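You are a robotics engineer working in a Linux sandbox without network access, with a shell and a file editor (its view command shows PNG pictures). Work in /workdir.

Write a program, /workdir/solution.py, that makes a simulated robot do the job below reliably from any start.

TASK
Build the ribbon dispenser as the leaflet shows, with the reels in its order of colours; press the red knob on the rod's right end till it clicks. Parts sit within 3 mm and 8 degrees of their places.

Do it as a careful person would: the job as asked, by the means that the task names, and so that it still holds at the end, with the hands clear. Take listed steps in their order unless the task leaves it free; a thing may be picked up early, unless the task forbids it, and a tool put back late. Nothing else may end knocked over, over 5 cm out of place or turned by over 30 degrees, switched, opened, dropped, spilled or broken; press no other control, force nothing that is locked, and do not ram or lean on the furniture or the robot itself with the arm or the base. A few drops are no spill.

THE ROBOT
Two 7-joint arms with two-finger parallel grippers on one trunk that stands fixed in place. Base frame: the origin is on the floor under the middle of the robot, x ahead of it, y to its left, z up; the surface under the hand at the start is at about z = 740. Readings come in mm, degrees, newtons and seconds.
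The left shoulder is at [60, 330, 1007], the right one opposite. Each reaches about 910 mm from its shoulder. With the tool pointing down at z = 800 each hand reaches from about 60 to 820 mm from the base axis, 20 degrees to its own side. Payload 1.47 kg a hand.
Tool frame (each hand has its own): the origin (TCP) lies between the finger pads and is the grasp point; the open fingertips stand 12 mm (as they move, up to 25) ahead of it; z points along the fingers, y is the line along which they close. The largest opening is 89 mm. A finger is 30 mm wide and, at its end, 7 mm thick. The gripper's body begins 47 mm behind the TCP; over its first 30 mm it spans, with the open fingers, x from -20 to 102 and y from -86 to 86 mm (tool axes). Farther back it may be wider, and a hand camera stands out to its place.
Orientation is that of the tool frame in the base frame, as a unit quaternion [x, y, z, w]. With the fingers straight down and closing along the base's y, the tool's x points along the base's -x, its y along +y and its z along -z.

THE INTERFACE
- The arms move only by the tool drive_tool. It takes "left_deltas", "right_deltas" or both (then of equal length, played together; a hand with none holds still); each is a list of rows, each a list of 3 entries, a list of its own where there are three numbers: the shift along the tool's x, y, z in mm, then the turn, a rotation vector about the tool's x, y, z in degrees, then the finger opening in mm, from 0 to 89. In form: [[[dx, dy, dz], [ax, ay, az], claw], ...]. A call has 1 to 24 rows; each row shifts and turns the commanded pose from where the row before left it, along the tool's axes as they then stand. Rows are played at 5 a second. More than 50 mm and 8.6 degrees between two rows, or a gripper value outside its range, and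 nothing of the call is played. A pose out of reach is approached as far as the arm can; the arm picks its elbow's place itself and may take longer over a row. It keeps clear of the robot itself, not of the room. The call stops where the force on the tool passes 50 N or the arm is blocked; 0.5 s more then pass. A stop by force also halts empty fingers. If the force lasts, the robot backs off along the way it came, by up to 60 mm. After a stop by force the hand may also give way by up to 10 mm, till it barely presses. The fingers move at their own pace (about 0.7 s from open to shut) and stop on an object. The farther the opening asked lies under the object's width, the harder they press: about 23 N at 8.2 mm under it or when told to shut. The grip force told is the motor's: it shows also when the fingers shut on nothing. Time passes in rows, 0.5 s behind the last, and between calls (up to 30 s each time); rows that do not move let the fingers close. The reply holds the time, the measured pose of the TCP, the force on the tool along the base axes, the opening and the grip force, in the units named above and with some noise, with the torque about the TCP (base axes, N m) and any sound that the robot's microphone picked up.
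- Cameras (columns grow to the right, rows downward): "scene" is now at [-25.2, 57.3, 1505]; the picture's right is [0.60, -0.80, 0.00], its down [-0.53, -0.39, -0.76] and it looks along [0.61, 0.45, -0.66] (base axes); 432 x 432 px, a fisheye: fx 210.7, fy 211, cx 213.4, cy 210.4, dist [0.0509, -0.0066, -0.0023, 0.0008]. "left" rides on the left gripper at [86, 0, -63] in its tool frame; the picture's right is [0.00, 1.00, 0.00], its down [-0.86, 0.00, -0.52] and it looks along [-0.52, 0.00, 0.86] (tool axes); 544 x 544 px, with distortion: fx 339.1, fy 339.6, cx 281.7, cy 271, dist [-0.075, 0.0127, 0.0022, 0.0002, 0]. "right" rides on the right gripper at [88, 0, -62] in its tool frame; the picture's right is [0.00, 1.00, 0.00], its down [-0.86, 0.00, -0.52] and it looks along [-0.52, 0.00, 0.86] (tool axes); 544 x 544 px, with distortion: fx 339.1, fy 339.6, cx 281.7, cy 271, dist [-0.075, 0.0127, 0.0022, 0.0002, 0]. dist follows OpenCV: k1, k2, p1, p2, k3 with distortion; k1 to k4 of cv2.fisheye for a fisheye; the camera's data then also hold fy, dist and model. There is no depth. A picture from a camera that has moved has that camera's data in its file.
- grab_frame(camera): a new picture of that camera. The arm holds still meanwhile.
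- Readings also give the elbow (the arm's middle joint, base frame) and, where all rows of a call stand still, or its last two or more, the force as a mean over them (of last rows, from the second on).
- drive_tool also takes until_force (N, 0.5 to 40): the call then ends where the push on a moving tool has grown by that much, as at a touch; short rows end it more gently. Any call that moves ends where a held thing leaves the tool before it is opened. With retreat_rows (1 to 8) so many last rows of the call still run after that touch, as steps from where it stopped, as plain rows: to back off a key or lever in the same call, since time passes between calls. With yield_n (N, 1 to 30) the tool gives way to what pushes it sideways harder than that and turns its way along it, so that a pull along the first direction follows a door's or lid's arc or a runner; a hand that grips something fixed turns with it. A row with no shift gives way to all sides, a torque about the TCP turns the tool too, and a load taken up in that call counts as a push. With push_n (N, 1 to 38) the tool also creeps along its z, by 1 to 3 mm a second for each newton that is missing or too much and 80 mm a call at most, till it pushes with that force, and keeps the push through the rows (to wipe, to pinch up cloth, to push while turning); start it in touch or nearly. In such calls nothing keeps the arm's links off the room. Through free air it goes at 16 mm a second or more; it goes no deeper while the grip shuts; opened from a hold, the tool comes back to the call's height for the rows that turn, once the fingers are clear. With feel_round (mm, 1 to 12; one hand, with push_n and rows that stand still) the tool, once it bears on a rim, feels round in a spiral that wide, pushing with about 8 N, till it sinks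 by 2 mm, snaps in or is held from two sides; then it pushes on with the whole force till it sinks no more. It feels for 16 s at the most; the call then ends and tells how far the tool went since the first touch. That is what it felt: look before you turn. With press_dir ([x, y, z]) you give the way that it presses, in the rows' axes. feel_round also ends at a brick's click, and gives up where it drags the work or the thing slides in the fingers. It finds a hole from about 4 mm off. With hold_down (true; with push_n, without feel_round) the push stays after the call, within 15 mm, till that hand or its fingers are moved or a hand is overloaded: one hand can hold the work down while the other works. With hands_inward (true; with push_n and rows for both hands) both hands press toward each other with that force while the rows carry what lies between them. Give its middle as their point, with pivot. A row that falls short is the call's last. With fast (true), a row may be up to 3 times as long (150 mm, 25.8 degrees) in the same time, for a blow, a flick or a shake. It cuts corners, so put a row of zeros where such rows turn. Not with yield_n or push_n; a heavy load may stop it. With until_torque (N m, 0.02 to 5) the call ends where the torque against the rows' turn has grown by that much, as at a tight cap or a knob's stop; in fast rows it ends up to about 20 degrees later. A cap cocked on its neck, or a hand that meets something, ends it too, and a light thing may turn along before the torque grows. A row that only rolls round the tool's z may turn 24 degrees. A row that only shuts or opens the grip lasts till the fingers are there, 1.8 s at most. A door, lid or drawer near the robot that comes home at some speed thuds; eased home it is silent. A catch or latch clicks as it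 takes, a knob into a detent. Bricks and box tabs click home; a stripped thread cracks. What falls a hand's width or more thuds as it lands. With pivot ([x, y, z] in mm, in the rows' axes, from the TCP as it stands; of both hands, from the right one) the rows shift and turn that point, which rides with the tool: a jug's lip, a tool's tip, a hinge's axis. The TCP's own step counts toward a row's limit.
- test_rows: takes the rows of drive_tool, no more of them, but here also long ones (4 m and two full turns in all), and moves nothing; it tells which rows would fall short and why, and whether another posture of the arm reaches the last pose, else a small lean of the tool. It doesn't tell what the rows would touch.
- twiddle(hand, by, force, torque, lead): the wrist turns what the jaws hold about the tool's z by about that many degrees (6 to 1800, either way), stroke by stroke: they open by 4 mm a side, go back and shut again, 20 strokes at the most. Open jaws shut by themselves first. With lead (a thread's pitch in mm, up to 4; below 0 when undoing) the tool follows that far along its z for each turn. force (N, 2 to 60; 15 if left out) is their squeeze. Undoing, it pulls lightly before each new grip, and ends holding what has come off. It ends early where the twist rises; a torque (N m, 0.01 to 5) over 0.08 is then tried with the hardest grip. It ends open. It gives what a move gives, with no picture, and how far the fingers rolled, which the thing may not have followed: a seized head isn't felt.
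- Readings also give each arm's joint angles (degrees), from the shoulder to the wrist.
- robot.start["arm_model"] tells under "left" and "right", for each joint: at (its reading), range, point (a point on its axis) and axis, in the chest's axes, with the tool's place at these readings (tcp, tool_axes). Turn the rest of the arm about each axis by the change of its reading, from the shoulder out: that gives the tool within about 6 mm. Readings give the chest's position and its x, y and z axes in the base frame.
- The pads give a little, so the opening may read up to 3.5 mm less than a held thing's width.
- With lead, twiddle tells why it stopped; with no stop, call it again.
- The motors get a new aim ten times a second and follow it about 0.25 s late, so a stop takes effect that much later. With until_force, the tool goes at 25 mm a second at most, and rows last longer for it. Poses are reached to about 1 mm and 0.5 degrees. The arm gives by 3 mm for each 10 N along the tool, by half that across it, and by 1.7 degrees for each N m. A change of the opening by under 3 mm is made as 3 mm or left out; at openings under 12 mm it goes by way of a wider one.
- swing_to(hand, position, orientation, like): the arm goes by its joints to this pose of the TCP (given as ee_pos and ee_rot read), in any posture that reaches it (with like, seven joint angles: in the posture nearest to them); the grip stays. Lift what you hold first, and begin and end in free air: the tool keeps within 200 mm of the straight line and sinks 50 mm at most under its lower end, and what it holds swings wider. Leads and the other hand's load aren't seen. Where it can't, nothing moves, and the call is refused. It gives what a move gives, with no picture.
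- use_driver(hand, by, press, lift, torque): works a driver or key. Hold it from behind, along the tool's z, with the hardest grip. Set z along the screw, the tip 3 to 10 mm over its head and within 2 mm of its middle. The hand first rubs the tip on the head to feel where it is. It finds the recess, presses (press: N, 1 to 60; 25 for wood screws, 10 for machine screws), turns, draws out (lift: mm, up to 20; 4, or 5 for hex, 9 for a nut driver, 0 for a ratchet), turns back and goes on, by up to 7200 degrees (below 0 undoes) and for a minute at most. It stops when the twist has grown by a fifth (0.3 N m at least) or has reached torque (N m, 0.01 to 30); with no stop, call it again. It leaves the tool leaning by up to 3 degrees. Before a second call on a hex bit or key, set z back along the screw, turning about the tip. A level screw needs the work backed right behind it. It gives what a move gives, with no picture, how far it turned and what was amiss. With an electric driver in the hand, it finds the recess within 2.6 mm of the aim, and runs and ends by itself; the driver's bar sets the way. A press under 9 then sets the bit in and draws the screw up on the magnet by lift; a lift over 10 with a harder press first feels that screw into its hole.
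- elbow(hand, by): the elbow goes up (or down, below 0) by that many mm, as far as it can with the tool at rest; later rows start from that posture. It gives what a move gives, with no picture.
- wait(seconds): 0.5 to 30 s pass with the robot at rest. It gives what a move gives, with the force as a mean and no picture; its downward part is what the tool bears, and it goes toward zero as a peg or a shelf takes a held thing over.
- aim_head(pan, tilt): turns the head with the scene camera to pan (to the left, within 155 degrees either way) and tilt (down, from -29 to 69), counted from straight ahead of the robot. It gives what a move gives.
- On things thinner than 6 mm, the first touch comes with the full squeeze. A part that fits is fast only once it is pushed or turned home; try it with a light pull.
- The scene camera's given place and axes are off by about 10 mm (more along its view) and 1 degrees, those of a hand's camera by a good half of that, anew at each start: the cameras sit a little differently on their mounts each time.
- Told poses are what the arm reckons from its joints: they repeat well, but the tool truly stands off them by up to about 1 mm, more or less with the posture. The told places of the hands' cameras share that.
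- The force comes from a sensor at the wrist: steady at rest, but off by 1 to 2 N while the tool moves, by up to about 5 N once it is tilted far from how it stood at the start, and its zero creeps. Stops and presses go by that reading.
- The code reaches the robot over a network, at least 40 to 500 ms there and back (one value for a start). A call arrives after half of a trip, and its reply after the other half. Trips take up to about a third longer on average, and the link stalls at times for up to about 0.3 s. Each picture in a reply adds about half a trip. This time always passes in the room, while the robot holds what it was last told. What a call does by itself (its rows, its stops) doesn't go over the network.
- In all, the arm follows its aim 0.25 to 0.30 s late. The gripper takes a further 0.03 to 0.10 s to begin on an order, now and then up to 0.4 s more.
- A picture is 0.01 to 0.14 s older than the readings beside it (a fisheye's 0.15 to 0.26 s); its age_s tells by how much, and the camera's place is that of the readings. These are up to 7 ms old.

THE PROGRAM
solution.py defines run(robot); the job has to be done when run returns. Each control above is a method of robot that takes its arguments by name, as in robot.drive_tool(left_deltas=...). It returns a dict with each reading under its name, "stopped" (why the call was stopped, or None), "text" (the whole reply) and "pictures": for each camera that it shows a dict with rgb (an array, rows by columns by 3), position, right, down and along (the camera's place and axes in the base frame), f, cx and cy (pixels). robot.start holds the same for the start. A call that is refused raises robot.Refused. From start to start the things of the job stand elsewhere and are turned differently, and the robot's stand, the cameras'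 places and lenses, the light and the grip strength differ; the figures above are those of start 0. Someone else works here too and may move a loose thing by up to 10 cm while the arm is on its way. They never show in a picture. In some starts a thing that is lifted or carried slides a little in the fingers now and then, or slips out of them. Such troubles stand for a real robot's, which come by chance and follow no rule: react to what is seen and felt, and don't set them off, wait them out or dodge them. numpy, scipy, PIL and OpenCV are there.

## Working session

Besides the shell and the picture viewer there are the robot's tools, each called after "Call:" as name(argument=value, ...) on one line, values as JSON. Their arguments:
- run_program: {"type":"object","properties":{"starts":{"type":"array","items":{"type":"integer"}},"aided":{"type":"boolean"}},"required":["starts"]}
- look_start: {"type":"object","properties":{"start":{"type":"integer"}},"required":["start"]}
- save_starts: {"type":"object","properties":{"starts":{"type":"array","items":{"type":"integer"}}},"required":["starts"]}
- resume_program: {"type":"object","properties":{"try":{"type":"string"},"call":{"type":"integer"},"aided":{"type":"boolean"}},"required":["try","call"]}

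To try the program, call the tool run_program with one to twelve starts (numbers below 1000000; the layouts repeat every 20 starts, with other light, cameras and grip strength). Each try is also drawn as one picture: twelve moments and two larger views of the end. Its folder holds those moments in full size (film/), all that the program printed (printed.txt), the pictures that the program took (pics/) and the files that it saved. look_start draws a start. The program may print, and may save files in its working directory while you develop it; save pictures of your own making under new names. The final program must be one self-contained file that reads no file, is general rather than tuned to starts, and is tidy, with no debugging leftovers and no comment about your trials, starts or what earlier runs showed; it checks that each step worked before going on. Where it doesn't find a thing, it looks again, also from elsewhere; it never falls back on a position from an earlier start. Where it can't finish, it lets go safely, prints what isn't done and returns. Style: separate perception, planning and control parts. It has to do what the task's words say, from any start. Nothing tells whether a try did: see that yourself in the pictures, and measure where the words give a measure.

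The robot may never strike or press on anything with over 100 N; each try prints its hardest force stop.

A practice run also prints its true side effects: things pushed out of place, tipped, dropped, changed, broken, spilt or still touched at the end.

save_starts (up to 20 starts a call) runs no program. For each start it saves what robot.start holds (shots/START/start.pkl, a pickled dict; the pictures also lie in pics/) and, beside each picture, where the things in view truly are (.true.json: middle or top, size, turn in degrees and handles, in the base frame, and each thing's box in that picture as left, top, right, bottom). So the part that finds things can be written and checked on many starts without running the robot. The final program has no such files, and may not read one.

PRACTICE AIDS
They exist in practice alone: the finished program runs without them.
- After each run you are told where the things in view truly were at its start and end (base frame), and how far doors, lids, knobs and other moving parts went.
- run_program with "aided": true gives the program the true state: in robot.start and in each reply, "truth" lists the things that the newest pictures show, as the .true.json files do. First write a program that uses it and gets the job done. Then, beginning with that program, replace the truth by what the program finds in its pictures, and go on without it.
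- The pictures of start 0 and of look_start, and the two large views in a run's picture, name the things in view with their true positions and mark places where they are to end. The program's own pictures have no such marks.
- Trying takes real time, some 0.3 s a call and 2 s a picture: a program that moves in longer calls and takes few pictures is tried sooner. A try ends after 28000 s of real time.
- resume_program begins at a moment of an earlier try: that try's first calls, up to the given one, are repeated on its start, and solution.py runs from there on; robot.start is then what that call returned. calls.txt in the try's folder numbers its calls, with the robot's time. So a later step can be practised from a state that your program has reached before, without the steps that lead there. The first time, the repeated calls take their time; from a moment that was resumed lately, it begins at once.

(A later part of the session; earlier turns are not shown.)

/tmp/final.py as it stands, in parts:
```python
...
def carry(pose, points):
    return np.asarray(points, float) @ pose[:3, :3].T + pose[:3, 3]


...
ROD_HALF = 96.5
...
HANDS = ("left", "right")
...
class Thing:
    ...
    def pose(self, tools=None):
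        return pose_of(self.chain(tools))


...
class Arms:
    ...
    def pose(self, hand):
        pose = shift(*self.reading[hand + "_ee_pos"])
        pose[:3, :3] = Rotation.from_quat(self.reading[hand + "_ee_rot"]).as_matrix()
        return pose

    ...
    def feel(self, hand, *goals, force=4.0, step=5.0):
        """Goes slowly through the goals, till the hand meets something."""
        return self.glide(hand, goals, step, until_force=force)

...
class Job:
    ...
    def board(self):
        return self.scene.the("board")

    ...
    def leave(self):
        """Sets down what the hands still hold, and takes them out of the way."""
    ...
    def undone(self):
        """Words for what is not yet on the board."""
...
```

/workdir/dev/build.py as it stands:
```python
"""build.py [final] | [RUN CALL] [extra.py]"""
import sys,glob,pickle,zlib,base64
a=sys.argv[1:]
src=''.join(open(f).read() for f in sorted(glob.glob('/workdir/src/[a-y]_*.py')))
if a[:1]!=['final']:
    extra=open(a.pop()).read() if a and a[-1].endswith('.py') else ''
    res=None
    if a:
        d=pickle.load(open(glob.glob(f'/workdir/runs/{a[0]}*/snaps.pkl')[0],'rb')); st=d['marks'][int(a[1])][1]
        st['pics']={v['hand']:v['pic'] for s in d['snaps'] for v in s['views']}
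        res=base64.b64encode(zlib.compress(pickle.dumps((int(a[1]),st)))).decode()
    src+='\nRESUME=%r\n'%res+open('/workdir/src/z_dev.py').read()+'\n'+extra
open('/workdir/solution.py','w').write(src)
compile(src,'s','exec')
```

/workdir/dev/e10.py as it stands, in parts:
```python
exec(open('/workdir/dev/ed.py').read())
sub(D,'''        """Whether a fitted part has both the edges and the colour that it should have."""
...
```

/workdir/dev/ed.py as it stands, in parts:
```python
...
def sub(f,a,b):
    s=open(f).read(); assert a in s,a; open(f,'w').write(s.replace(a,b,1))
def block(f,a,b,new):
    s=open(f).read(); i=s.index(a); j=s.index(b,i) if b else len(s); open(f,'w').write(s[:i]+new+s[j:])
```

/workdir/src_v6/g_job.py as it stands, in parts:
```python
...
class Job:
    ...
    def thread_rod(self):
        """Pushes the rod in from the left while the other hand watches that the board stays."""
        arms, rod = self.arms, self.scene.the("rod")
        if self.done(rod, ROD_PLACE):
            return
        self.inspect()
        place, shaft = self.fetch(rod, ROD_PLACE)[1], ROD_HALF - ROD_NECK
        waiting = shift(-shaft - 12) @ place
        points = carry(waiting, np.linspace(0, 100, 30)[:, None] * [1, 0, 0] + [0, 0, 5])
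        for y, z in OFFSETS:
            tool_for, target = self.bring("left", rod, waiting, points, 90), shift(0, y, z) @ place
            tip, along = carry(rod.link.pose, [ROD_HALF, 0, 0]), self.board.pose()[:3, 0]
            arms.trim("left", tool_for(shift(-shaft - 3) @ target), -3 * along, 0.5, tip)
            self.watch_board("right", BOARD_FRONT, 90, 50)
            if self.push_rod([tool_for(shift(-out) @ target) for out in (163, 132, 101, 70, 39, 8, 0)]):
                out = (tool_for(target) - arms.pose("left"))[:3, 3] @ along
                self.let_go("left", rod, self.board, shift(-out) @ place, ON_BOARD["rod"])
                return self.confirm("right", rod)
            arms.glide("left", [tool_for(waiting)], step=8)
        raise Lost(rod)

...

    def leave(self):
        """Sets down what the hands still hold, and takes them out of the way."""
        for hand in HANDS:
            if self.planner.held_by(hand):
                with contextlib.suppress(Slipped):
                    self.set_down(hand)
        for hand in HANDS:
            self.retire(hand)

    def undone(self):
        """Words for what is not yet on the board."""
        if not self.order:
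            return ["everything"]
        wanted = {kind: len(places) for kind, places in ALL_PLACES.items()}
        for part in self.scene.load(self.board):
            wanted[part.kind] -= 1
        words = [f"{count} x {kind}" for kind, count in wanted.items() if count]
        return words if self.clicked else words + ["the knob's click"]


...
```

```bash
cd /workdir && cat dev/sab.py; cat dev/ed.py; ls runs | sed 's/_start.*//' | uniq -c | tail -12; df -h /workdir | tail -1
```

```text
MISHAPS = 40
SAB = dict(rng=np.random.default_rng(int(time.time() * 1000) % 2**32), left=None, part=None, done=set(), p=0.5)
def _sab_drive(s, **kw):
    j = DEV['job']; cut = False
    for h in list(j.arms.holding):
        part = j.planner.held_by(h); key = h + '_deltas'
        if part is None or key not in kw or part.kind == 'board': continue
        if part not in SAB['done']:
            SAB['done'].add(part); SAB['part'] = part
            SAB['left'] = int(SAB['rng'].uniform(16, 46)) if SAB['rng'].random() < SAB['p'] else None
        if SAB['left'] is not None and SAB['part'] is part and 'until_force' not in kw:
            rows, k = kw[key], SAB['left']
            if k < min(len(rows), 19):
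                w = min(j.arms.holding[h] + 10, 89); z = [0, 0, 0]
                kw[key] = rows[:k] + [[a, b, w] for a, b, _ in rows[k:k + 2]] + [[z, z, w], [z, z, 0], [z, z, 0]]
                SAB['left'] = None; cut = True
            else: SAB['left'] = max(k - len(rows), 0)
    out = Rec.__getattr__(s, 'drive_tool')(**kw)
    if cut:
        out = Rec.__getattr__(s, 'wait')(seconds=0.8); out['stopped'] = 'dev drop'; log('DROP', SAB['part'].kind)
    return out
Rec.drive_tool = _sab_drive
A,B,C,D,E,F,G=['/workdir/src/'+n for n in('a_geometry.py','b_models.py','c_sight.py','d_scene.py','e_planning.py','f_control.py','g_job.py')]; Z='/workdir/src/z_dev.py'
def sub(f,a,b):
    s=open(f).read(); assert a in s,a; open(f,'w').write(s.replace(a,b,1))
def block(f,a,b,new):
    s=open(f).read(); i=s.index(a); j=s.index(b,i) if b else len(s); open(f,'w').write(s[:i]+new+s[j:])
      4 015
      1 016
     12 017
      4 018
      6 019
     12 020
      1 021
      1 022
      1 023
      1 024
     12 025
     12 026
/dev/vda        252G  6.0G   76G   8% /
```

```bash
cd /workdir && python3 - <<'E'
exec(open('/workdir/dev/ed.py').read())
s=open(A).read().rstrip('\n')+'\n'; open(A,'w').write(s)
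s=open(B).read(); open(B,'w').write('\n\n'+s.lstrip('\n'))
sub(G,'''            tip, along = carry(rod.link.pose, [ROD_HALF, 0, 0]), self.board.pose()[:3, 0]
''','''            tip, along = carry(rod.link.pose, [ROD_HALF, 0, 0]), self.board.pose()[:3, 0]
            arms.feel("left", tool_for(waiting))
''')
block(G,'''    def leave(self):''','''    def undone(self):''','''    def leave(self):
        """Sets down what the hands still hold, and takes them out of the way."""
        for step, hands in ((self.set_down, filter(self.planner.held_by, HANDS)), (self.retire, HANDS)):
            for hand in hands:
                with contextlib.suppress(Slipped, self.arms.robot.Refused):
                    step(hand)

''')
E
sed -i 's/p=0.5/p=0.35/' dev/sab.py; python3 dev/build.py dev/sab.py
```

```text
(no output)
```

Call:
run_program(starts=[76,77,78,79,80,81,82,83,84,85,86,87], aided=true)

```text
start 76: the program ran to its end; ended at 1315 s after 669 calls; force stops 0; side effects: none; picture: runs/027_start76/film.png
truly, at the start (base frame, mm): dispenser board middle [473.0, 139.0, 750.0], turned -76.0 degrees; end cheek middle [362.0, -103.0, 771.0], turned -2.0 degrees; reel divider middle [324.0, -87.0, 771.0], turned -2.0 degrees; reel divider middle [400.0, -89.0, 771.0], turned -2.0 degrees; reel divider middle [438.0, -91.0, 771.0], turned -2.0 degrees; reel divider middle [514.0, -94.0, 771.0], turned -2.0 degrees; end cheek middle [475.0, -107.0, 771.0], turned -2.0 degrees; ribbon reel middle [495.0, 295.0, 778.0], turned -1.0 degrees; ribbon reel middle [334.0, 299.0, 778.0], turned 179.0 degrees; ribbon reel middle [549.0, 294.0, 778.0], turned 179.0 degrees; ribbon reel middle [441.0, 297.0, 778.0], turned 179.0 degrees; ribbon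 reel middle [387.0, 298.0, 778.0], turned 179.0 degrees; reel rod middle [343.0, 112.0, 764.0], turned 171.0 degrees; guide bar middle [279.0, 119.0, 764.0], turned 171.0 degrees; rod knob middle [311.0, 114.0, 759.0], turned 171.0 degrees; upright holder middle [419.0, -90.0, 747.0], turned -2.0 degrees
truly, at the end (base frame, mm): dispenser board middle [473.0, 139.0, 750.0], turned -76.0 degrees; end cheek middle [489.0, 63.0, 771.0], turned -75.0 degrees; reel divider middle [472.0, 186.0, 771.0], turned 104.0 degrees; reel divider middle [480.0, 157.0, 771.0], turned 105.0 degrees; reel divider middle [488.0, 127.0, 771.0], turned 105.0 degrees; reel divider middle [496.0, 97.0, 771.0], turned 105.0 degrees; end cheek middle [449.0, 213.0, 771.0], turned -75.0 degrees; ribbon reel middle [469.0, 200.0, 784.0], turned -166.0 degrees; ribbon reel middle [476.0, 172.0, 784.0], turned -166.0 degrees; ribbon reel middle [484.0, 141.0, 784.0], turned -166.0 degrees; ribbon reel middle [492.0, 111.0, 784.0], turned 15.0 degrees; ribbon reel middle [499.0, 82.0, 784.0], turned -166.0 degrees; reel rod middle [483.0, 144.0, 784.0], turned -165.0 degrees; guide bar middle [443.0, 130.0, 767.0], turned 15.0 degrees; rod knob middle [506.0, 53.0, 784.0], turned -165.0 degrees; bobbin middle [302.0, -370.0, 759.0], turned 90.0 degrees
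truly, parts that move: teal mailer right lid wing turns from 90 (shut) to 0 (open) degrees: 0 at the start, 0 to 0 on the way, 0 at the end; teal mailer right inner wall turns from 90 (shut) to 0 (open) degrees: -0 at the start, -0 to -0 on the way, -0 at the end
[669 1315] end real 2566 cpu 296

start 77: the program ran to its end; ended at 1282 s after 673 calls; force stops 0; side effects: none; picture: runs/027_start77/film.png
truly, at the start (base frame, mm): dispenser board middle [639.0, 86.0, 750.0], turned -80.0 degrees; end cheek middle [465.0, -148.0, 771.0], turned -21.0 degrees; reel divider middle [435.0, -120.0, 771.0], turned -21.0 degrees; reel divider middle [506.0, -148.0, 771.0], turned -21.0 degrees; reel divider middle [541.0, -162.0, 771.0], turned -21.0 degrees; reel divider middle [612.0, -190.0, 771.0], turned -21.0 degrees; end cheek middle [571.0, -190.0, 771.0], turned -21.0 degrees; ribbon reel middle [636.0, 259.0, 778.0], turned 5.0 degrees; ribbon reel middle [474.0, 246.0, 778.0], turned -175.0 degrees; ribbon reel middle [690.0, 263.0, 778.0], turned -175.0 degrees; ribbon reel middle [582.0, 255.0, 778.0], turned -175.0 degrees; ribbon reel middle [528.0, 250.0, 778.0], turned -175.0 degrees; reel rod middle [478.0, 79.0, 764.0], turned 151.0 degrees; guide bar middle [421.0, 107.0, 764.0], turned 151.0 degrees; rod knob middle [449.0, 92.0, 759.0], turned 151.0 degrees; reel holder middle [582.0, 255.0, 747.0], turned 5.0 degrees
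truly, at the end (base frame, mm): dispenser board middle [610.0, 46.0, 750.0], turned -82.0 degrees; end cheek middle [617.0, -31.0, 771.0], turned -81.0 degrees; reel divider middle [615.0, 93.0, 771.0], turned -82.0 degrees; reel divider middle [619.0, 63.0, 771.0], turned 98.0 degrees; reel divider middle [623.0, 32.0, 771.0], turned 98.0 degrees; reel divider middle [628.0, 2.0, 771.0], turned 98.0 degrees; end cheek middle [595.0, 123.0, 771.0], turned -82.0 degrees; ribbon reel middle [613.0, 108.0, 784.0], turned -172.0 degrees; ribbon reel middle [617.0, 77.0, 784.0], turned -172.0 degrees; ribbon reel middle [621.0, 47.0, 784.0], turned 8.0 degrees; ribbon reel middle [625.0, 17.0, 784.0], turned 8.0 degrees; ribbon reel middle [630.0, -14.0, 784.0], turned 8.0 degrees; reel rod middle [620.0, 51.0, 784.0], turned 8.0 degrees; guide bar middle [580.0, 41.0, 767.0], turned 8.0 degrees; rod knob middle [633.0, -42.0, 784.0], turned -172.0 degrees; bobbin middle [452.0, -420.0, 759.0], turned 90.0 degrees
truly, parts that move: teal mailer right front ear turns from 90 (shut) to 0 (open) degrees: -0 at the start, -0 to -0 on the way, -0 at the end
[673 1282] end real 2537 cpu 236

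start 78: the program ran to its end; ended at 786 s after 397 calls; force stops 0; side effects: none; picture: runs/027_start78/film.png
truly, at the start (base frame, mm): dispenser board middle [528.0, 0.0, 750.0], turned -88.0 degrees; end cheek middle [427.0, -196.0, 771.0], turned 9.0 degrees; reel divider middle [387.0, -187.0, 771.0], turned 9.0 degrees; reel divider middle [463.0, -175.0, 771.0], turned 9.0 degrees; reel divider middle [500.0, -169.0, 771.0], turned 9.0 degrees; reel divider middle [575.0, -158.0, 771.0], turned 9.0 degrees; end cheek middle [540.0, -179.0, 771.0], turned 9.0 degrees; ribbon reel middle [612.0, 231.0, 778.0], turned 3.0 degrees; ribbon reel middle [450.0, 223.0, 778.0], turned -177.0 degrees; ribbon reel middle [666.0, 234.0, 778.0], turned -177.0 degrees; ribbon reel middle [558.0, 228.0, 778.0], turned -177.0 degrees; ribbon reel middle [504.0, 225.0, 778.0], turned -177.0 degrees; reel rod middle [442.0, 39.0, 764.0], turned -174.0 degrees; guide bar middle [378.0, 30.0, 764.0], turned -174.0 degrees; rod knob middle [410.0, 33.0, 759.0], turned -174.0 degrees; reel holder middle [558.0, 228.0, 747.0], turned 3.0 degrees
truly, at the end (base frame, mm): dispenser board middle [533.0, -1.0, 750.0], turned -87.0 degrees; end cheek middle [532.0, -78.0, 771.0], turned -88.0 degrees; reel divider middle [464.0, -25.0, 759.0], turned 174.0 degrees; reel divider middle [465.0, -175.0, 771.0], turned 9.0 degrees; reel divider middle [502.0, -168.0, 771.0], turned 10.0 degrees; reel divider middle [577.0, -156.0, 771.0], turned 10.0 degrees; end cheek middle [525.0, 77.0, 771.0], turned -88.0 degrees; ribbon reel middle [612.0, 231.0, 778.0], turned 3.0 degrees; ribbon reel middle [450.0, 223.0, 778.0], turned -177.0 degrees;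 ribbon reel middle [666.0, 234.0, 778.0], turned -177.0 degrees; ribbon reel middle [558.0, 228.0, 778.0], turned -177.0 degrees; ribbon reel middle [504.0, 225.0, 778.0], turned -177.0 degrees; reel rod middle [447.0, 38.0, 759.0], turned -162.0 degrees; guide bar middle [377.0, 30.0, 764.0], turned -175.0 degrees; bobbin middle [352.0, -420.0, 759.0], turned 90.0 degrees; teal mailer right outer wall middle [397.0, 449.0, 741.0], turned to -0.0 degrees (shut 90.0, open 0.0)
truly, parts that move: teal mailer right inner wall turns from 90 (shut) to 0 (open) degrees: -0 at the start, -0 to -0 on the way, -0 at the end; teal mailer right wall top turns from 90 (shut) to 0 (open) degrees: -0 at the start, -0 to -0 on the way, -0 at the end; teal mailer right outer wall turns from 90 (shut) to 0 (open) degrees: -0 at the start, -0 to -0 on the way, -0 at the end; teal mailer right lid wing turns from 90 (shut) to 0 (open) degrees: 0 at the start, 0 to 0 on the way, 0 at the end
Stopped: the divider is not to be seen. Not done: 4 x divider, 5 x reel, 1 x rod, 1 x knob, 1 x bar, the knob's click.
[397 786] end real 1475 cpu 233

start 79: the program ran to its end; ended at 1347 s after 692 calls; force stops 0; side effects: none; picture: runs/027_start79/film.png
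truly, at the start (base frame, mm): dispenser board middle [581.0, 134.0, 750.0], turned -179.0 degrees; end cheek middle [441.0, -108.0, 771.0], turned 14.0 degrees; reel divider middle [400.0, -102.0, 771.0], turned 14.0 degrees; reel divider middle [474.0, -84.0, 771.0], turned 14.0 degrees; reel divider middle [511.0, -75.0, 771.0], turned 14.0 degrees; reel divider middle [585.0, -57.0, 771.0], turned 14.0 degrees; end cheek middle [551.0, -81.0, 771.0], turned 14.0 degrees; ribbon reel middle [538.0, 367.0, 778.0], turned 29.0 degrees; ribbon reel middle [397.0, 289.0, 778.0], turned -151.0 degrees; ribbon reel middle [586.0, 394.0, 778.0], turned -151.0 degrees; ribbon reel middle [491.0, 341.0, 778.0], turned -151.0 degrees; ribbon reel middle [444.0, 315.0, 778.0], turned -151.0 degrees; reel rod middle [432.0, 116.0, 764.0], turned -168.0 degrees; guide bar middle [370.0, 100.0, 764.0], turned -168.0 degrees; rod knob middle [401.0, 106.0, 759.0], turned -168.0 degrees; teal mailer front wall middle [373.0, 655.0, 741.0], turned to 0.0 degrees (shut 90.0, open 0.0)
truly, at the end (base frame, mm): dispenser board middle [537.0, 95.0, 750.0], turned -90.0 degrees; end cheek middle [533.0, 17.0, 771.0], turned -90.0 degrees; reel divider middle [547.0, 141.0, 771.0], turned -89.0 degrees; reel divider middle [548.0, 110.0, 771.0], turned 91.0 degrees; reel divider middle [548.0, 79.0, 771.0], turned -90.0 degrees; reel divider middle [548.0, 48.0, 771.0], turned -90.0 degrees; end cheek middle [532.0, 172.0, 771.0], turned -90.0 degrees; ribbon reel middle [547.0, 155.0, 784.0], turned -180.0 degrees; ribbon reel middle [547.0, 126.0, 784.0], turned -180.0 degrees; ribbon reel middle [548.0, 95.0, 784.0], turned 0.0 degrees; ribbon reel middle [548.0, 62.0,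 784.0], turned 61.0 degrees; ribbon reel middle [548.0, 33.0, 784.0], turned -180.0 degrees; reel rod middle [547.0, 97.0, 783.0], turned -180.0 degrees; guide bar middle [505.0, 95.0, 767.0], turned 0.0 degrees; rod knob middle [548.0, 3.0, 783.0], turned -180.0 degrees; thimble middle [392.0, -440.0, 751.0], turned 90.0 degrees
truly, parts that move: teal mailer front wall turns from 90 (shut) to 0 (open) degrees: 0 at the start, 0 to 0 on the way, 0 at the end; teal mailer right inner wall turns from 90 (shut) to 0 (open) degrees: -0 at the start, -0 to -0 on the way, -0 at the end
[692 1347] end real 2543 cpu 215

start 80: the program ran to its end; ended at 1337 s after 624 calls; force stops 0; side effects: none; picture: runs/027_start80/film.png
truly, at the start (base frame, mm): dispenser board middle [458.0, 187.0, 750.0], turned 71.0 degrees; end cheek middle [352.0, -89.0, 771.0], turned -5.0 degrees; reel divider middle [316.0, -70.0, 771.0], turned -5.0 degrees; reel divider middle [392.0, -77.0, 771.0], turned -5.0 degrees; reel divider middle [429.0, -80.0, 771.0], turned -5.0 degrees; reel divider middle [505.0, -87.0, 771.0], turned -5.0 degrees; end cheek middle [466.0, -98.0, 771.0], turned -5.0 degrees; ribbon reel middle [527.0, 353.0, 778.0], turned -3.0 degrees; ribbon reel middle [365.0, 363.0, 778.0], turned 177.0 degrees; ribbon reel middle [581.0, 350.0, 778.0], turned 176.0 degrees; ribbon reel middle [473.0, 357.0, 778.0], turned 176.0 degrees; ribbon reel middle [419.0, 360.0, 778.0], turned 176.0 degrees; reel rod middle [309.0, 136.0, 764.0], turned -177.0 degrees; guide bar middle [245.0, 130.0, 764.0], turned -177.0 degrees; upright holder middle [411.0, -79.0, 747.0], turned -5.0 degrees; reel holder middle [473.0, 357.0, 747.0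], turned -4.0 degrees
truly, at the end (base frame, mm): dispenser board middle [443.0, 167.0, 750.0], turned -89.0 degrees; end cheek middle [440.0, 90.0, 771.0], turned -90.0 degrees; reel divider middle [454.0, 214.0, 771.0], turned -89.0 degrees; reel divider middle [454.0, 183.0, 771.0], turned 91.0 degrees; reel divider middle [455.0, 152.0, 771.0], turned 91.0 degrees; reel divider middle [455.0, 121.0, 771.0], turned 91.0 degrees; end cheek middle [439.0, 245.0, 771.0], turned -90.0 degrees; ribbon reel middle [454.0, 230.0, 784.0], turned -179.0 degrees; ribbon reel middle [454.0, 199.0, 784.0], turned -179.0 degrees; ribbon reel middle [454.0, 166.0, 784.0], turned 2.0 degrees; ribbon reel middle [455.0, 136.0, 784.0], turned 1.0 degrees; ribbon reel middle [455.0, 106.0, 784.0], turned -179.0 degrees; reel rod middle [455.0, 170.0, 783.0], turned -179.0 degrees; guide bar middle [413.0, 168.0, 767.0], turned 0.0 degrees; rod knob middle [455.0, 76.0, 783.0], turned -180.0 degrees; teal mailer right wall top middle [347.0, 518.0, 741.0], turned to -0.0 degrees (shut 90.0, open 0.0)
truly, parts that move: teal mailer right lid wing turns from 90 (shut) to 0 (open) degrees: 0 at the start, 0 to 0 on the way, 0 at the end; teal mailer right back ear turns from 90 (shut) to 0 (open) degrees: 0 at the start, 0 to 0 on the way, 0 at the end; teal mailer right inner wall turns from 90 (shut) to 0 (open) degrees: -0 at the start, -0 to -0 on the way, -0 at the end; teal mailer right wall top turns from 90 (shut) to 0 (open) degrees: -0 at the start, -0 to -0 on the way, -0 at the end
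[624 1336] end real 2763 cpu 241

start 81: the program ran to its end; ended at 1651 s after 763 calls; force stops 0; side effects: none; picture: runs/027_start81/film.png
truly, at the start (base frame, mm): dispenser board middle [543.0, 64.0, 750.0], turned -71.0 degrees; end cheek middle [414.0, -155.0, 771.0], turned 6.0 degrees; reel divider middle [375.0, -144.0, 771.0], turned 6.0 degrees; reel divider middle [450.0, -136.0, 771.0], turned 6.0 degrees; reel divider middle [488.0, -132.0, 771.0], turned 6.0 degrees; reel divider middle [563.0, -123.0, 771.0], turned 6.0 degrees; end cheek middle [527.0, -142.0, 771.0], turned 6.0 degrees; ribbon reel middle [572.0, 263.0, 778.0], turned -10.0 degrees; ribbon reel middle [412.0, 292.0, 778.0], turned 170.0 degrees; ribbon reel middle [625.0, 254.0, 778.0], turned 170.0 degrees; ribbon reel middle [518.0, 273.0, 778.0], turned 170.0 degrees; ribbon reel middle [465.0, 282.0, 778.0], turned 170.0 degrees; reel rod middle [417.0, 101.0, 764.0], turned -166.0 degrees; guide bar middle [356.0, 82.0, 764.0], turned -166.0 degrees; rod knob middle [387.0, 90.0, 759.0], turned -166.0 degrees; upright holder middle [469.0, -134.0, 747.0], turned 6.0 degrees
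truly, at the end (base frame, mm): dispenser board middle [542.0, 65.0, 750.0], turned -71.0 degrees; end cheek middle [563.0, -11.0, 771.0], turned -72.0 degrees; reel divider middle [537.0, 112.0, 771.0], turned -71.0 degrees; reel divider middle [547.0, 83.0, 771.0], turned -71.0 degrees; reel divider middle [557.0, 53.0, 771.0], turned -71.0 degrees; reel divider middle [567.0, 24.0, 771.0], turned -72.0 degrees; end cheek middle [513.0, 137.0, 771.0], turned -71.0 degrees; ribbon reel middle [533.0, 126.0, 784.0], turned -161.0 degrees; ribbon reel middle [543.0, 97.0, 784.0], turned 19.0 degrees; ribbon reel middle [553.0, 68.0, 784.0], turned 19.0 degrees; ribbon reel middle [563.0, 38.0, 784.0], turned -159.0 degrees; ribbon reel middle [573.0, 8.0, 784.0], turned -162.0 degrees; reel rod middle [551.0, 71.0, 784.0], turned -162.0 degrees; guide bar middle [357.0, 82.0, 764.0], turned -165.0 degrees; rod knob middle [388.0, 90.0, 759.0], turned -165.0 degrees; bobbin middle [352.0, -370.0, 759.0], turned 90.0 degrees
truly, parts that move: teal mailer right inner wall turns from 90 (shut) to 0 (open) degrees: -0 at the start, -0 to -0 on the way, -0 at the end
Stopped: the rod lies where it can't be gripped. Not done: 1 x rod, 1 x knob, 1 x bar, the knob's click.
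[763 1651] end real 3408 cpu 717

start 82: the program ran to its end; ended at 1132 s after 580 calls; force stops 0; side effects: none; picture: runs/027_start82/film.png
truly, at the start (base frame, mm): dispenser board middle [480.0, -6.0, 750.0], turned 52.0 degrees; end cheek middle [293.0, -220.0, 771.0], turned -9.0 degrees; reel divider middle [257.0, -199.0, 771.0], turned -9.0 degrees; reel divider middle [333.0, -211.0, 771.0], turned -9.0 degrees; reel divider middle [370.0, -217.0, 771.0], turned -9.0 degrees; reel divider middle [445.0, -228.0, 771.0], turned -9.0 degrees; end cheek middle [405.0, -237.0, 771.0], turned -9.0 degrees; ribbon reel middle [520.0, 202.0, 778.0], turned -10.0 degrees; ribbon reel middle [360.0, 229.0, 778.0], turned 170.0 degrees; ribbon reel middle [573.0, 193.0, 778.0], turned 170.0 degrees; ribbon reel middle [467.0, 211.0, 778.0], turned 170.0 degrees; ribbon reel middle [414.0, 220.0, 778.0], turned 170.0 degrees; reel rod middle [320.0, 5.0, 764.0], turned -170.0 degrees; guide bar middle [257.0, -9.0, 764.0], turned -170.0 degrees; rod knob middle [289.0, -3.0, 759.0], turned -170.0 degrees; reel holder middle [467.0, 211.0, 747.0], turned -10.0 degrees
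truly, at the end (base frame, mm): dispenser board middle [479.0, -7.0, 750.0], turned -90.0 degrees; end cheek middle [475.0, -85.0, 771.0], turned -90.0 degrees; reel divider middle [490.0, 39.0, 771.0], turned 90.0 degrees; reel divider middle [491.0, 9.0, 771.0], turned 90.0 degrees; reel divider middle [491.0, -23.0, 771.0], turned 90.0 degrees; reel divider middle [491.0, -54.0, 771.0], turned -90.0 degrees; end cheek middle [474.0, 70.0, 771.0], turned -90.0 degrees; ribbon reel middle [490.0, 53.0, 784.0], turned -180.0 degrees; ribbon reel middle [490.0, 24.0, 784.0], turned -180.0 degrees; ribbon reel middle [490.0, -8.0, 784.0], turned 178.0 degrees; ribbon reel middle [490.0, -39.0, 784.0], turned 179.0 degrees; ribbon reel middle [491.0, -69.0, 784.0], turned -180.0 degrees; reel rod middle [490.0, -5.0, 784.0], turned -180.0 degrees; guide bar middle [448.0, -8.0, 767.0], turned 0.0 degrees; rod knob middle [491.0, -99.0, 784.0], turned -180.0 degrees; bobbin middle [302.0, -470.0, 759.0], turned 90.0 degrees
truly, parts that move: teal mailer lid turns from 90 (shut) to 0 (open) degrees: -0 at the start, -0 to -0 on the way, -0 at the end; teal mailer right inner wall turns from 90 (shut) to 0 (open) degrees: -0 at the start, -0 to -0 on the way, -0 at the end; teal mailer right outer wall turns from 90 (shut) to 0 (open) degrees: -0 at the start, -0 to -0 on the way, -0 at the end; teal mailer right lid wing turns from 90 (shut) to 0 (open) degrees: 0 at the start, 0 to 0 on the way, 0 at the end
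[580 1132] end real 2234 cpu 187

start 83: the program ran to its end; ended at 1868 s after 804 calls; force stops 0; side effects: none; picture: runs/027_start83/film.png
truly, at the start (base frame, mm): dispenser board middle [534.0, 140.0, 750.0], turned -179.0 degrees; end cheek middle [406.0, -115.0, 771.0], turned -19.0 degrees; reel divider middle [375.0, -88.0, 771.0], turned -19.0 degrees; reel divider middle [447.0, -113.0, 771.0], turned -19.0 degrees; reel divider middle [483.0, -125.0, 771.0], turned -19.0 degrees; reel divider middle [555.0, -149.0, 771.0], turned -19.0 degrees; end cheek middle [514.0, -151.0, 771.0], turned -19.0 degrees; ribbon reel middle [541.0, 306.0, 778.0], turned 17.0 degrees; ribbon reel middle [386.0, 258.0, 778.0], turned -163.0 degrees; ribbon reel middle [593.0, 322.0, 778.0], turned -163.0 degrees; ribbon reel middle [490.0, 290.0, 778.0], turned -163.0 degrees; ribbon reel middle [438.0, 274.0, 778.0], turned -163.0 degrees; reel rod middle [388.0, 86.0, 764.0], turned 168.0 degrees; guide bar middle [325.0, 97.0, 764.0], turned 168.0 degrees; rod knob middle [356.0, 90.0, 759.0], turned 168.0 degrees; upright holder middle [465.0, -119.0, 747.0], turned -19.0 degrees
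truly, at the end (base frame, mm): dispenser board middle [503.0, 120.0, 750.0], turned -89.0 degrees; end cheek middle [500.0, 42.0, 771.0], turned -89.0 degrees; reel divider middle [514.0, 166.0, 771.0], turned 91.0 degrees; reel divider middle [515.0, 135.0, 771.0], turned -89.0 degrees; reel divider middle [515.0, 104.0, 771.0], turned 91.0 degrees; reel divider middle [515.0, 73.0, 771.0], turned 91.0 degrees; end cheek middle [499.0, 197.0, 771.0], turned -90.0 degrees; ribbon reel middle [514.0, 182.0, 784.0], turned -179.0 degrees; ribbon reel middle [514.0, 150.0, 784.0], turned 1.0 degrees; ribbon reel middle [514.0, 120.0, 784.0], turned -179.0 degrees; ribbon reel middle [515.0, 89.0, 784.0], turned -175.0 degrees; ribbon reel middle [515.0, 58.0, 784.0], turned -179.0 degrees; reel rod middle [514.0, 122.0, 783.0], turned -179.0 degrees; guide bar middle [472.0, 120.0, 767.0], turned 1.0 degrees; rod knob middle [515.0, 29.0, 783.0], turned 180.0 degrees; bobbin middle [352.0, -370.0, 759.0], turned 90.0 degrees
truly, parts that move: teal mailer right inner wall turns from 90 (shut) to 0 (open) degrees: -0 at the start, -0 to -0 on the way, -0 at the end; teal mailer right back ear turns from 90 (shut) to 0 (open) degrees: 0 at the start, 0 to 0 on the way, 0 at the end; teal mailer right lid wing turns from 90 (shut) to 0 (open) degrees: 0 at the start, 0 to 0 on the way, 0 at the end
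[804 1867] end real 3613 cpu 287

start 84: the program ran to its end; ended at 1056 s after 565 calls; force stops 0; side effects: none; picture: runs/027_start84/film.png
truly, at the start (base frame, mm): dispenser board middle [490.0, 156.0, 750.0], turned -28.0 degrees; end cheek middle [315.0, -103.0, 771.0], turned 3.0 degrees; reel divider middle [277.0, -90.0, 771.0], turned 3.0 degrees; reel divider middle [353.0, -86.0, 771.0], turned 3.0 degrees; reel divider middle [391.0, -84.0, 771.0], turned 3.0 degrees; reel divider middle [466.0, -80.0, 771.0], turned 3.0 degrees; end cheek middle [429.0, -97.0, 771.0], turned 3.0 degrees; ribbon reel middle [480.0, 335.0, 778.0], turned -18.0 degrees; ribbon reel middle [531.0, 319.0, 778.0], turned 162.0 degrees; ribbon reel middle [428.0, 351.0, 778.0], turned 162.0 degrees; ribbon reel middle [377.0, 367.0, 778.0], turned 162.0 degrees; reel rod middle [311.0, 121.0, 764.0], turned -170.0 degrees; guide bar middle [248.0, 107.0, 764.0], turned -170.0 degrees; rod knob middle [280.0, 112.0, 759.0], turned -170.0 degrees; reel holder middle [428.0, 351.0, 747.0], turned -18.0 degrees; upright holder middle [372.0, -85.0, 747.0], turned 3.0 degrees
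truly, at the end (base frame, mm): dispenser board middle [475.0, 136.0, 750.0], turned -90.0 degrees; end cheek middle [471.0, 58.0, 771.0], turned -90.0 degrees; reel divider middle [487.0, 182.0, 771.0], turned 90.0 degrees; reel divider middle [487.0, 151.0, 771.0], turned -90.0 degrees; reel divider middle [487.0, 120.0, 771.0], turned -90.0 degrees; reel divider middle [487.0, 89.0, 771.0], turned -90.0 degrees; end cheek middle [472.0, 214.0, 771.0], turned -91.0 degrees; ribbon reel middle [487.0, 197.0, 784.0], turned 180.0 degrees; ribbon reel middle [486.0, 168.0, 784.0], turned 180.0 degrees; ribbon reel middle [487.0, 136.0, 784.0], turned -174.0 degrees; ribbon reel middle [486.0, 105.0, 784.0], turned 180.0 degrees; ribbon reel middle [486.0, 74.0, 784.0], turned 180.0 degrees; reel rod middle [486.0, 139.0, 784.0], turned 180.0 degrees; guide bar middle [444.0, 137.0, 767.0], turned 0.0 degrees; rod knob middle [486.0, 45.0, 784.0], turned 1.0 degrees; teal mailer right wall top middle [347.0, 518.0, 741.0], turned to -0.0 degrees (shut 90.0, open 0.0)
truly, parts that move: teal mailer back wall turns from 90 (shut) to 0 (open) degrees: -0 at the start, -0 to -0 on the way, -0 at the end; teal mailer right inner wall turns from 90 (shut) to 0 (open) degrees: -0 at the start, -0 to -0 on the way, -0 at the end; teal mailer right lid wing turns from 90 (shut) to 0 (open) degrees: 0 at the start, 0 to 0 on the way, 0 at the end; teal mailer right wall top turns from 90 (shut) to 0 (open) degrees: -0 at the start, -0 to -0 on the way, -0 at the end
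[565 1056] end real 2073 cpu 175

start 85: the program ran to its end; ended at 1518 s after 790 calls; force stops 0; side effects: none; picture: runs/027_start85/film.png
truly, at the start (base frame, mm): dispenser board middle [496.0, 69.0, 750.0], turned 84.0 degrees; end cheek middle [400.0, -172.0, 771.0], turned -6.0 degrees; reel divider middle [364.0, -153.0, 771.0], turned -6.0 degrees; reel divider middle [440.0, -161.0, 771.0], turned -6.0 degrees; reel divider middle [478.0, -166.0, 771.0], turned -6.0 degrees; reel divider middle [553.0, -174.0, 771.0], turned -6.0 degrees; end cheek middle [514.0, -185.0, 771.0], turned -6.0 degrees; ribbon reel middle [508.0, 214.0, 778.0], turned -4.0 degrees; ribbon reel middle [347.0, 226.0, 778.0], turned 176.0 degrees; ribbon reel middle [562.0, 210.0, 778.0], turned 176.0 degrees; ribbon reel middle [455.0, 218.0, 778.0], turned 176.0 degrees; ribbon reel middle [401.0, 222.0, 778.0], turned 176.0 degrees; reel rod middle [381.0, 17.0, 764.0], turned -170.0 degrees; guide bar middle [319.0, 2.0, 764.0], turned -170.0 degrees; rod knob middle [350.0, 8.0, 759.0], turned -169.0 degrees; reel holder middle [455.0, 218.0, 747.0], turned -4.0 degrees
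truly, at the end (base frame, mm): dispenser board middle [497.0, 67.0, 750.0], turned -91.0 degrees; end cheek middle [492.0, -11.0, 771.0], turned -91.0 degrees; reel divider middle [509.0, 113.0, 771.0], turned 89.0 degrees; reel divider middle [509.0, 82.0, 771.0], turned 89.0 degrees; reel divider middle [509.0, 51.0, 771.0], turned 89.0 degrees; reel divider middle [508.0, 20.0, 771.0], turned -91.0 degrees; end cheek middle [495.0, 145.0, 771.0], turned -91.0 degrees; ribbon reel middle [509.0, 127.0, 784.0], turned 179.0 degrees; ribbon reel middle [509.0, 96.0, 784.0], turned 179.0 degrees; ribbon reel middle [508.0, 65.0, 784.0], turned -1.0 degrees; ribbon reel middle [508.0, 34.0, 784.0], turned -1.0 degrees; ribbon reel middle [507.0, 3.0, 784.0], turned -1.0 degrees; reel rod middle [508.0, 69.0, 783.0], turned 179.0 degrees; guide bar middle [466.0, 68.0, 767.0], turned -1.0 degrees; rod knob middle [507.0, -24.0, 783.0], turned -1.0 degrees; bobbin middle [352.0, -420.0, 759.0], turned 90.0 degrees
truly, parts that move: teal mailer right inner wall turns from 90 (shut) to 0 (open) degrees: -0 at the start, -0 to -0 on the way, -0 at the end; teal mailer right back ear turns from 90 (shut) to 0 (open) degrees: 0 at the start, 0 to 0 on the way, 0 at the end; teal mailer right lid wing turns from 90 (shut) to 0 (open) degrees: 0 at the start, 0 to 0 on the way, 0 at the end
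[790 1518] end real 3218 cpu 241

start 86: the program ran to its end; ended at 706 s after 416 calls; force stops 0; side effects: ribbon upright on the floor; picture: runs/027_start86/film.png
truly, at the start (base frame, mm): dispenser board middle [645.0, 24.0, 750.0], turned -74.0 degrees; end cheek middle [475.0, -171.0, 771.0], turned -15.0 degrees; reel divider middle [442.0, -147.0, 771.0], turned -15.0 degrees; reel divider middle [515.0, -166.0, 771.0], turned -15.0 degrees; reel divider middle [552.0, -176.0, 771.0], turned -15.0 degrees; reel divider middle [625.0, -196.0, 771.0], turned -15.0 degrees; end cheek middle [585.0, -201.0, 771.0], turned -15.0 degrees; ribbon reel middle [616.0, 226.0, 778.0], turned 0.0 degrees; ribbon reel middle [454.0, 227.0, 778.0], turned 180.0 degrees; ribbon reel middle [670.0, 226.0, 778.0], turned 180.0 degrees; ribbon reel middle [562.0, 226.0, 778.0], turned 180.0 degrees; ribbon reel middle [508.0, 227.0, 778.0], turned 180.0 degrees; reel rod middle [526.0, 56.0, 764.0], turned -172.0 degrees; guide bar middle [463.0, 44.0, 764.0], turned -172.0 degrees; rod knob middle [495.0, 48.0, 759.0], turned -172.0 degrees; upright holder middle [534.0, -171.0, 747.0], turned -15.0 degrees
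truly, at the end (base frame, mm): dispenser board middle [615.0, 23.0, 750.0], turned -82.0 degrees; end cheek middle [268.0, -208.0, 3.0], turned 141.0 degrees; reel divider middle [442.0, -146.0, 771.0], turned -15.0 degrees; reel divider middle [515.0, -166.0, 771.0], turned -15.0 degrees; reel divider middle [552.0, -176.0, 771.0], turned -15.0 degrees; reel divider middle [625.0, -196.0, 771.0], turned -15.0 degrees; end cheek middle [584.0, -201.0, 771.0], turned -15.0 degrees; ribbon reel middle [616.0, 226.0, 778.0], turned 0.0 degrees; ribbon reel middle [454.0, 227.0, 778.0], turned 180.0 degrees; ribbon reel middle [670.0, 226.0, 778.0], turned 180.0 degrees; ribbon reel middle [562.0, 226.0, 778.0], turned 180.0 degrees; ribbon reel middle [508.0, 227.0, 778.0], turned 180.0 degrees; reel rod middle [526.0, 56.0, 764.0], turned -173.0 degrees; guide bar middle [463.0, 44.0, 764.0], turned -172.0 degrees; bobbin middle [452.0, -420.0, 759.0], turned 90.0 degrees; teal mailer right front ear middle [424.0, 460.0, 741.0], turned to -0.0 degrees (shut 90.0, open 0.0)
truly, parts that move: teal mailer right front ear turns from 90 (shut) to 0 (open) degrees: -0 at the start, -0 to -0 on the way, -0 at the end; teal mailer right outer wall turns from 90 (shut) to 0 (open) degrees: -0 at the start, -0 to -0 on the way, -0 at the end; teal mailer right inner wall turns from 90 (shut) to 0 (open) degrees: -0 at the start, -0 to -0 on the way, -0 at the end; teal mailer left front ear turns from 90 (shut) to 0 (open) degrees: -0 at the start, -0 to -0 on the way, -0 at the end; teal mailer right wall top turns from 90 (shut) to 0 (open) degrees: -0 at the start, -0 to -0 on the way, -0 at the end
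Stopped: the cheek is not to be seen. Not done: 2 x cheek, 4 x divider, 5 x reel, 1 x rod, 1 x knob, 1 x bar, the knob's click.
[416 706] end real 1301 cpu 174

start 87: the program ran to its end; ended at 1282 s after 677 calls; force stops 0; side effects: none; picture: runs/027_start87/film.png
truly, at the start (base frame, mm): dispenser board middle [470.0, -11.0, 750.0], turned 60.0 degrees; end cheek middle [320.0, -192.0, 771.0], turned -6.0 degrees; reel divider middle [284.0, -173.0, 771.0], turned -6.0 degrees; reel divider middle [360.0, -180.0, 771.0], turned -6.0 degrees; reel divider middle [398.0, -184.0, 771.0], turned -6.0 degrees; reel divider middle [473.0, -192.0, 771.0], turned -6.0 degrees; end cheek middle [434.0, -203.0, 771.0], turned -6.0 degrees; ribbon reel middle [431.0, 149.0, 778.0], turned -4.0 degrees; ribbon reel middle [269.0, 161.0, 778.0], turned 176.0 degrees; ribbon reel middle [485.0, 145.0, 778.0], turned 176.0 degrees; ribbon reel middle [377.0, 153.0, 778.0], turned 176.0 degrees; ribbon reel middle [323.0, 157.0, 778.0], turned 176.0 degrees; reel rod middle [332.0, 0.0, 764.0], turned -178.0 degrees; guide bar middle [268.0, -5.0, 764.0], turned -178.0 degrees; rod knob middle [300.0, -4.0, 759.0], turned -178.0 degrees; reel holder middle [377.0, 153.0, 747.0], turned -4.0 degrees
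truly, at the end (base frame, mm): dispenser board middle [473.0, -13.0, 750.0], turned -90.0 degrees; end cheek middle [470.0, -90.0, 771.0], turned -90.0 degrees; reel divider middle [484.0, 34.0, 771.0], turned 90.0 degrees; reel divider middle [484.0, 3.0, 771.0], turned 90.0 degrees; reel divider middle [484.0, -28.0, 771.0], turned 90.0 degrees; reel divider middle [484.0, -59.0, 771.0], turned 90.0 degrees; end cheek middle [469.0, 65.0, 771.0], turned -90.0 degrees; ribbon reel middle [484.0, 48.0, 784.0], turned 0.0 degrees; ribbon reel middle [484.0, 19.0, 784.0], turned 0.0 degrees; ribbon reel middle [484.0, -12.0, 784.0], turned -180.0 degrees; ribbon reel middle [484.0, -44.0, 784.0], turned -180.0 degrees; ribbon reel middle [484.0, -75.0, 784.0], turned -180.0 degrees; reel rod middle [484.0, -10.0, 783.0], turned 180.0 degrees; guide bar middle [442.0, -13.0, 767.0], turned 0.0 degrees; rod knob middle [484.0, -104.0, 783.0], turned 1.0 degrees; bobbin middle [302.0, -470.0, 759.0], turned 90.0 degrees
truly, parts that move: teal mailer lid turns from 90 (shut) to 0 (open) degrees: -0 at the start, -0 to -0 on the way, -0 at the end; teal mailer right inner wall turns from 90 (shut) to 0 (open) degrees: -0 at the start, -0 to -0 on the way, -0 at the end; teal mailer right back ear turns from 90 (shut) to 0 (open) degrees: 0 at the start, 0 to 0 on the way, 0 at the end; teal mailer right outer wall turns from 90 (shut) to 0 (open) degrees: -0 at the start, -0 to -0 on the way, -0 at the end; teal mailer right lid wing turns from 90 (shut) to 0 (open) degrees: 0 at the start, 0 to 0 on the way, 0 at the end
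[677 1282] end real 2621 cpu 326
```

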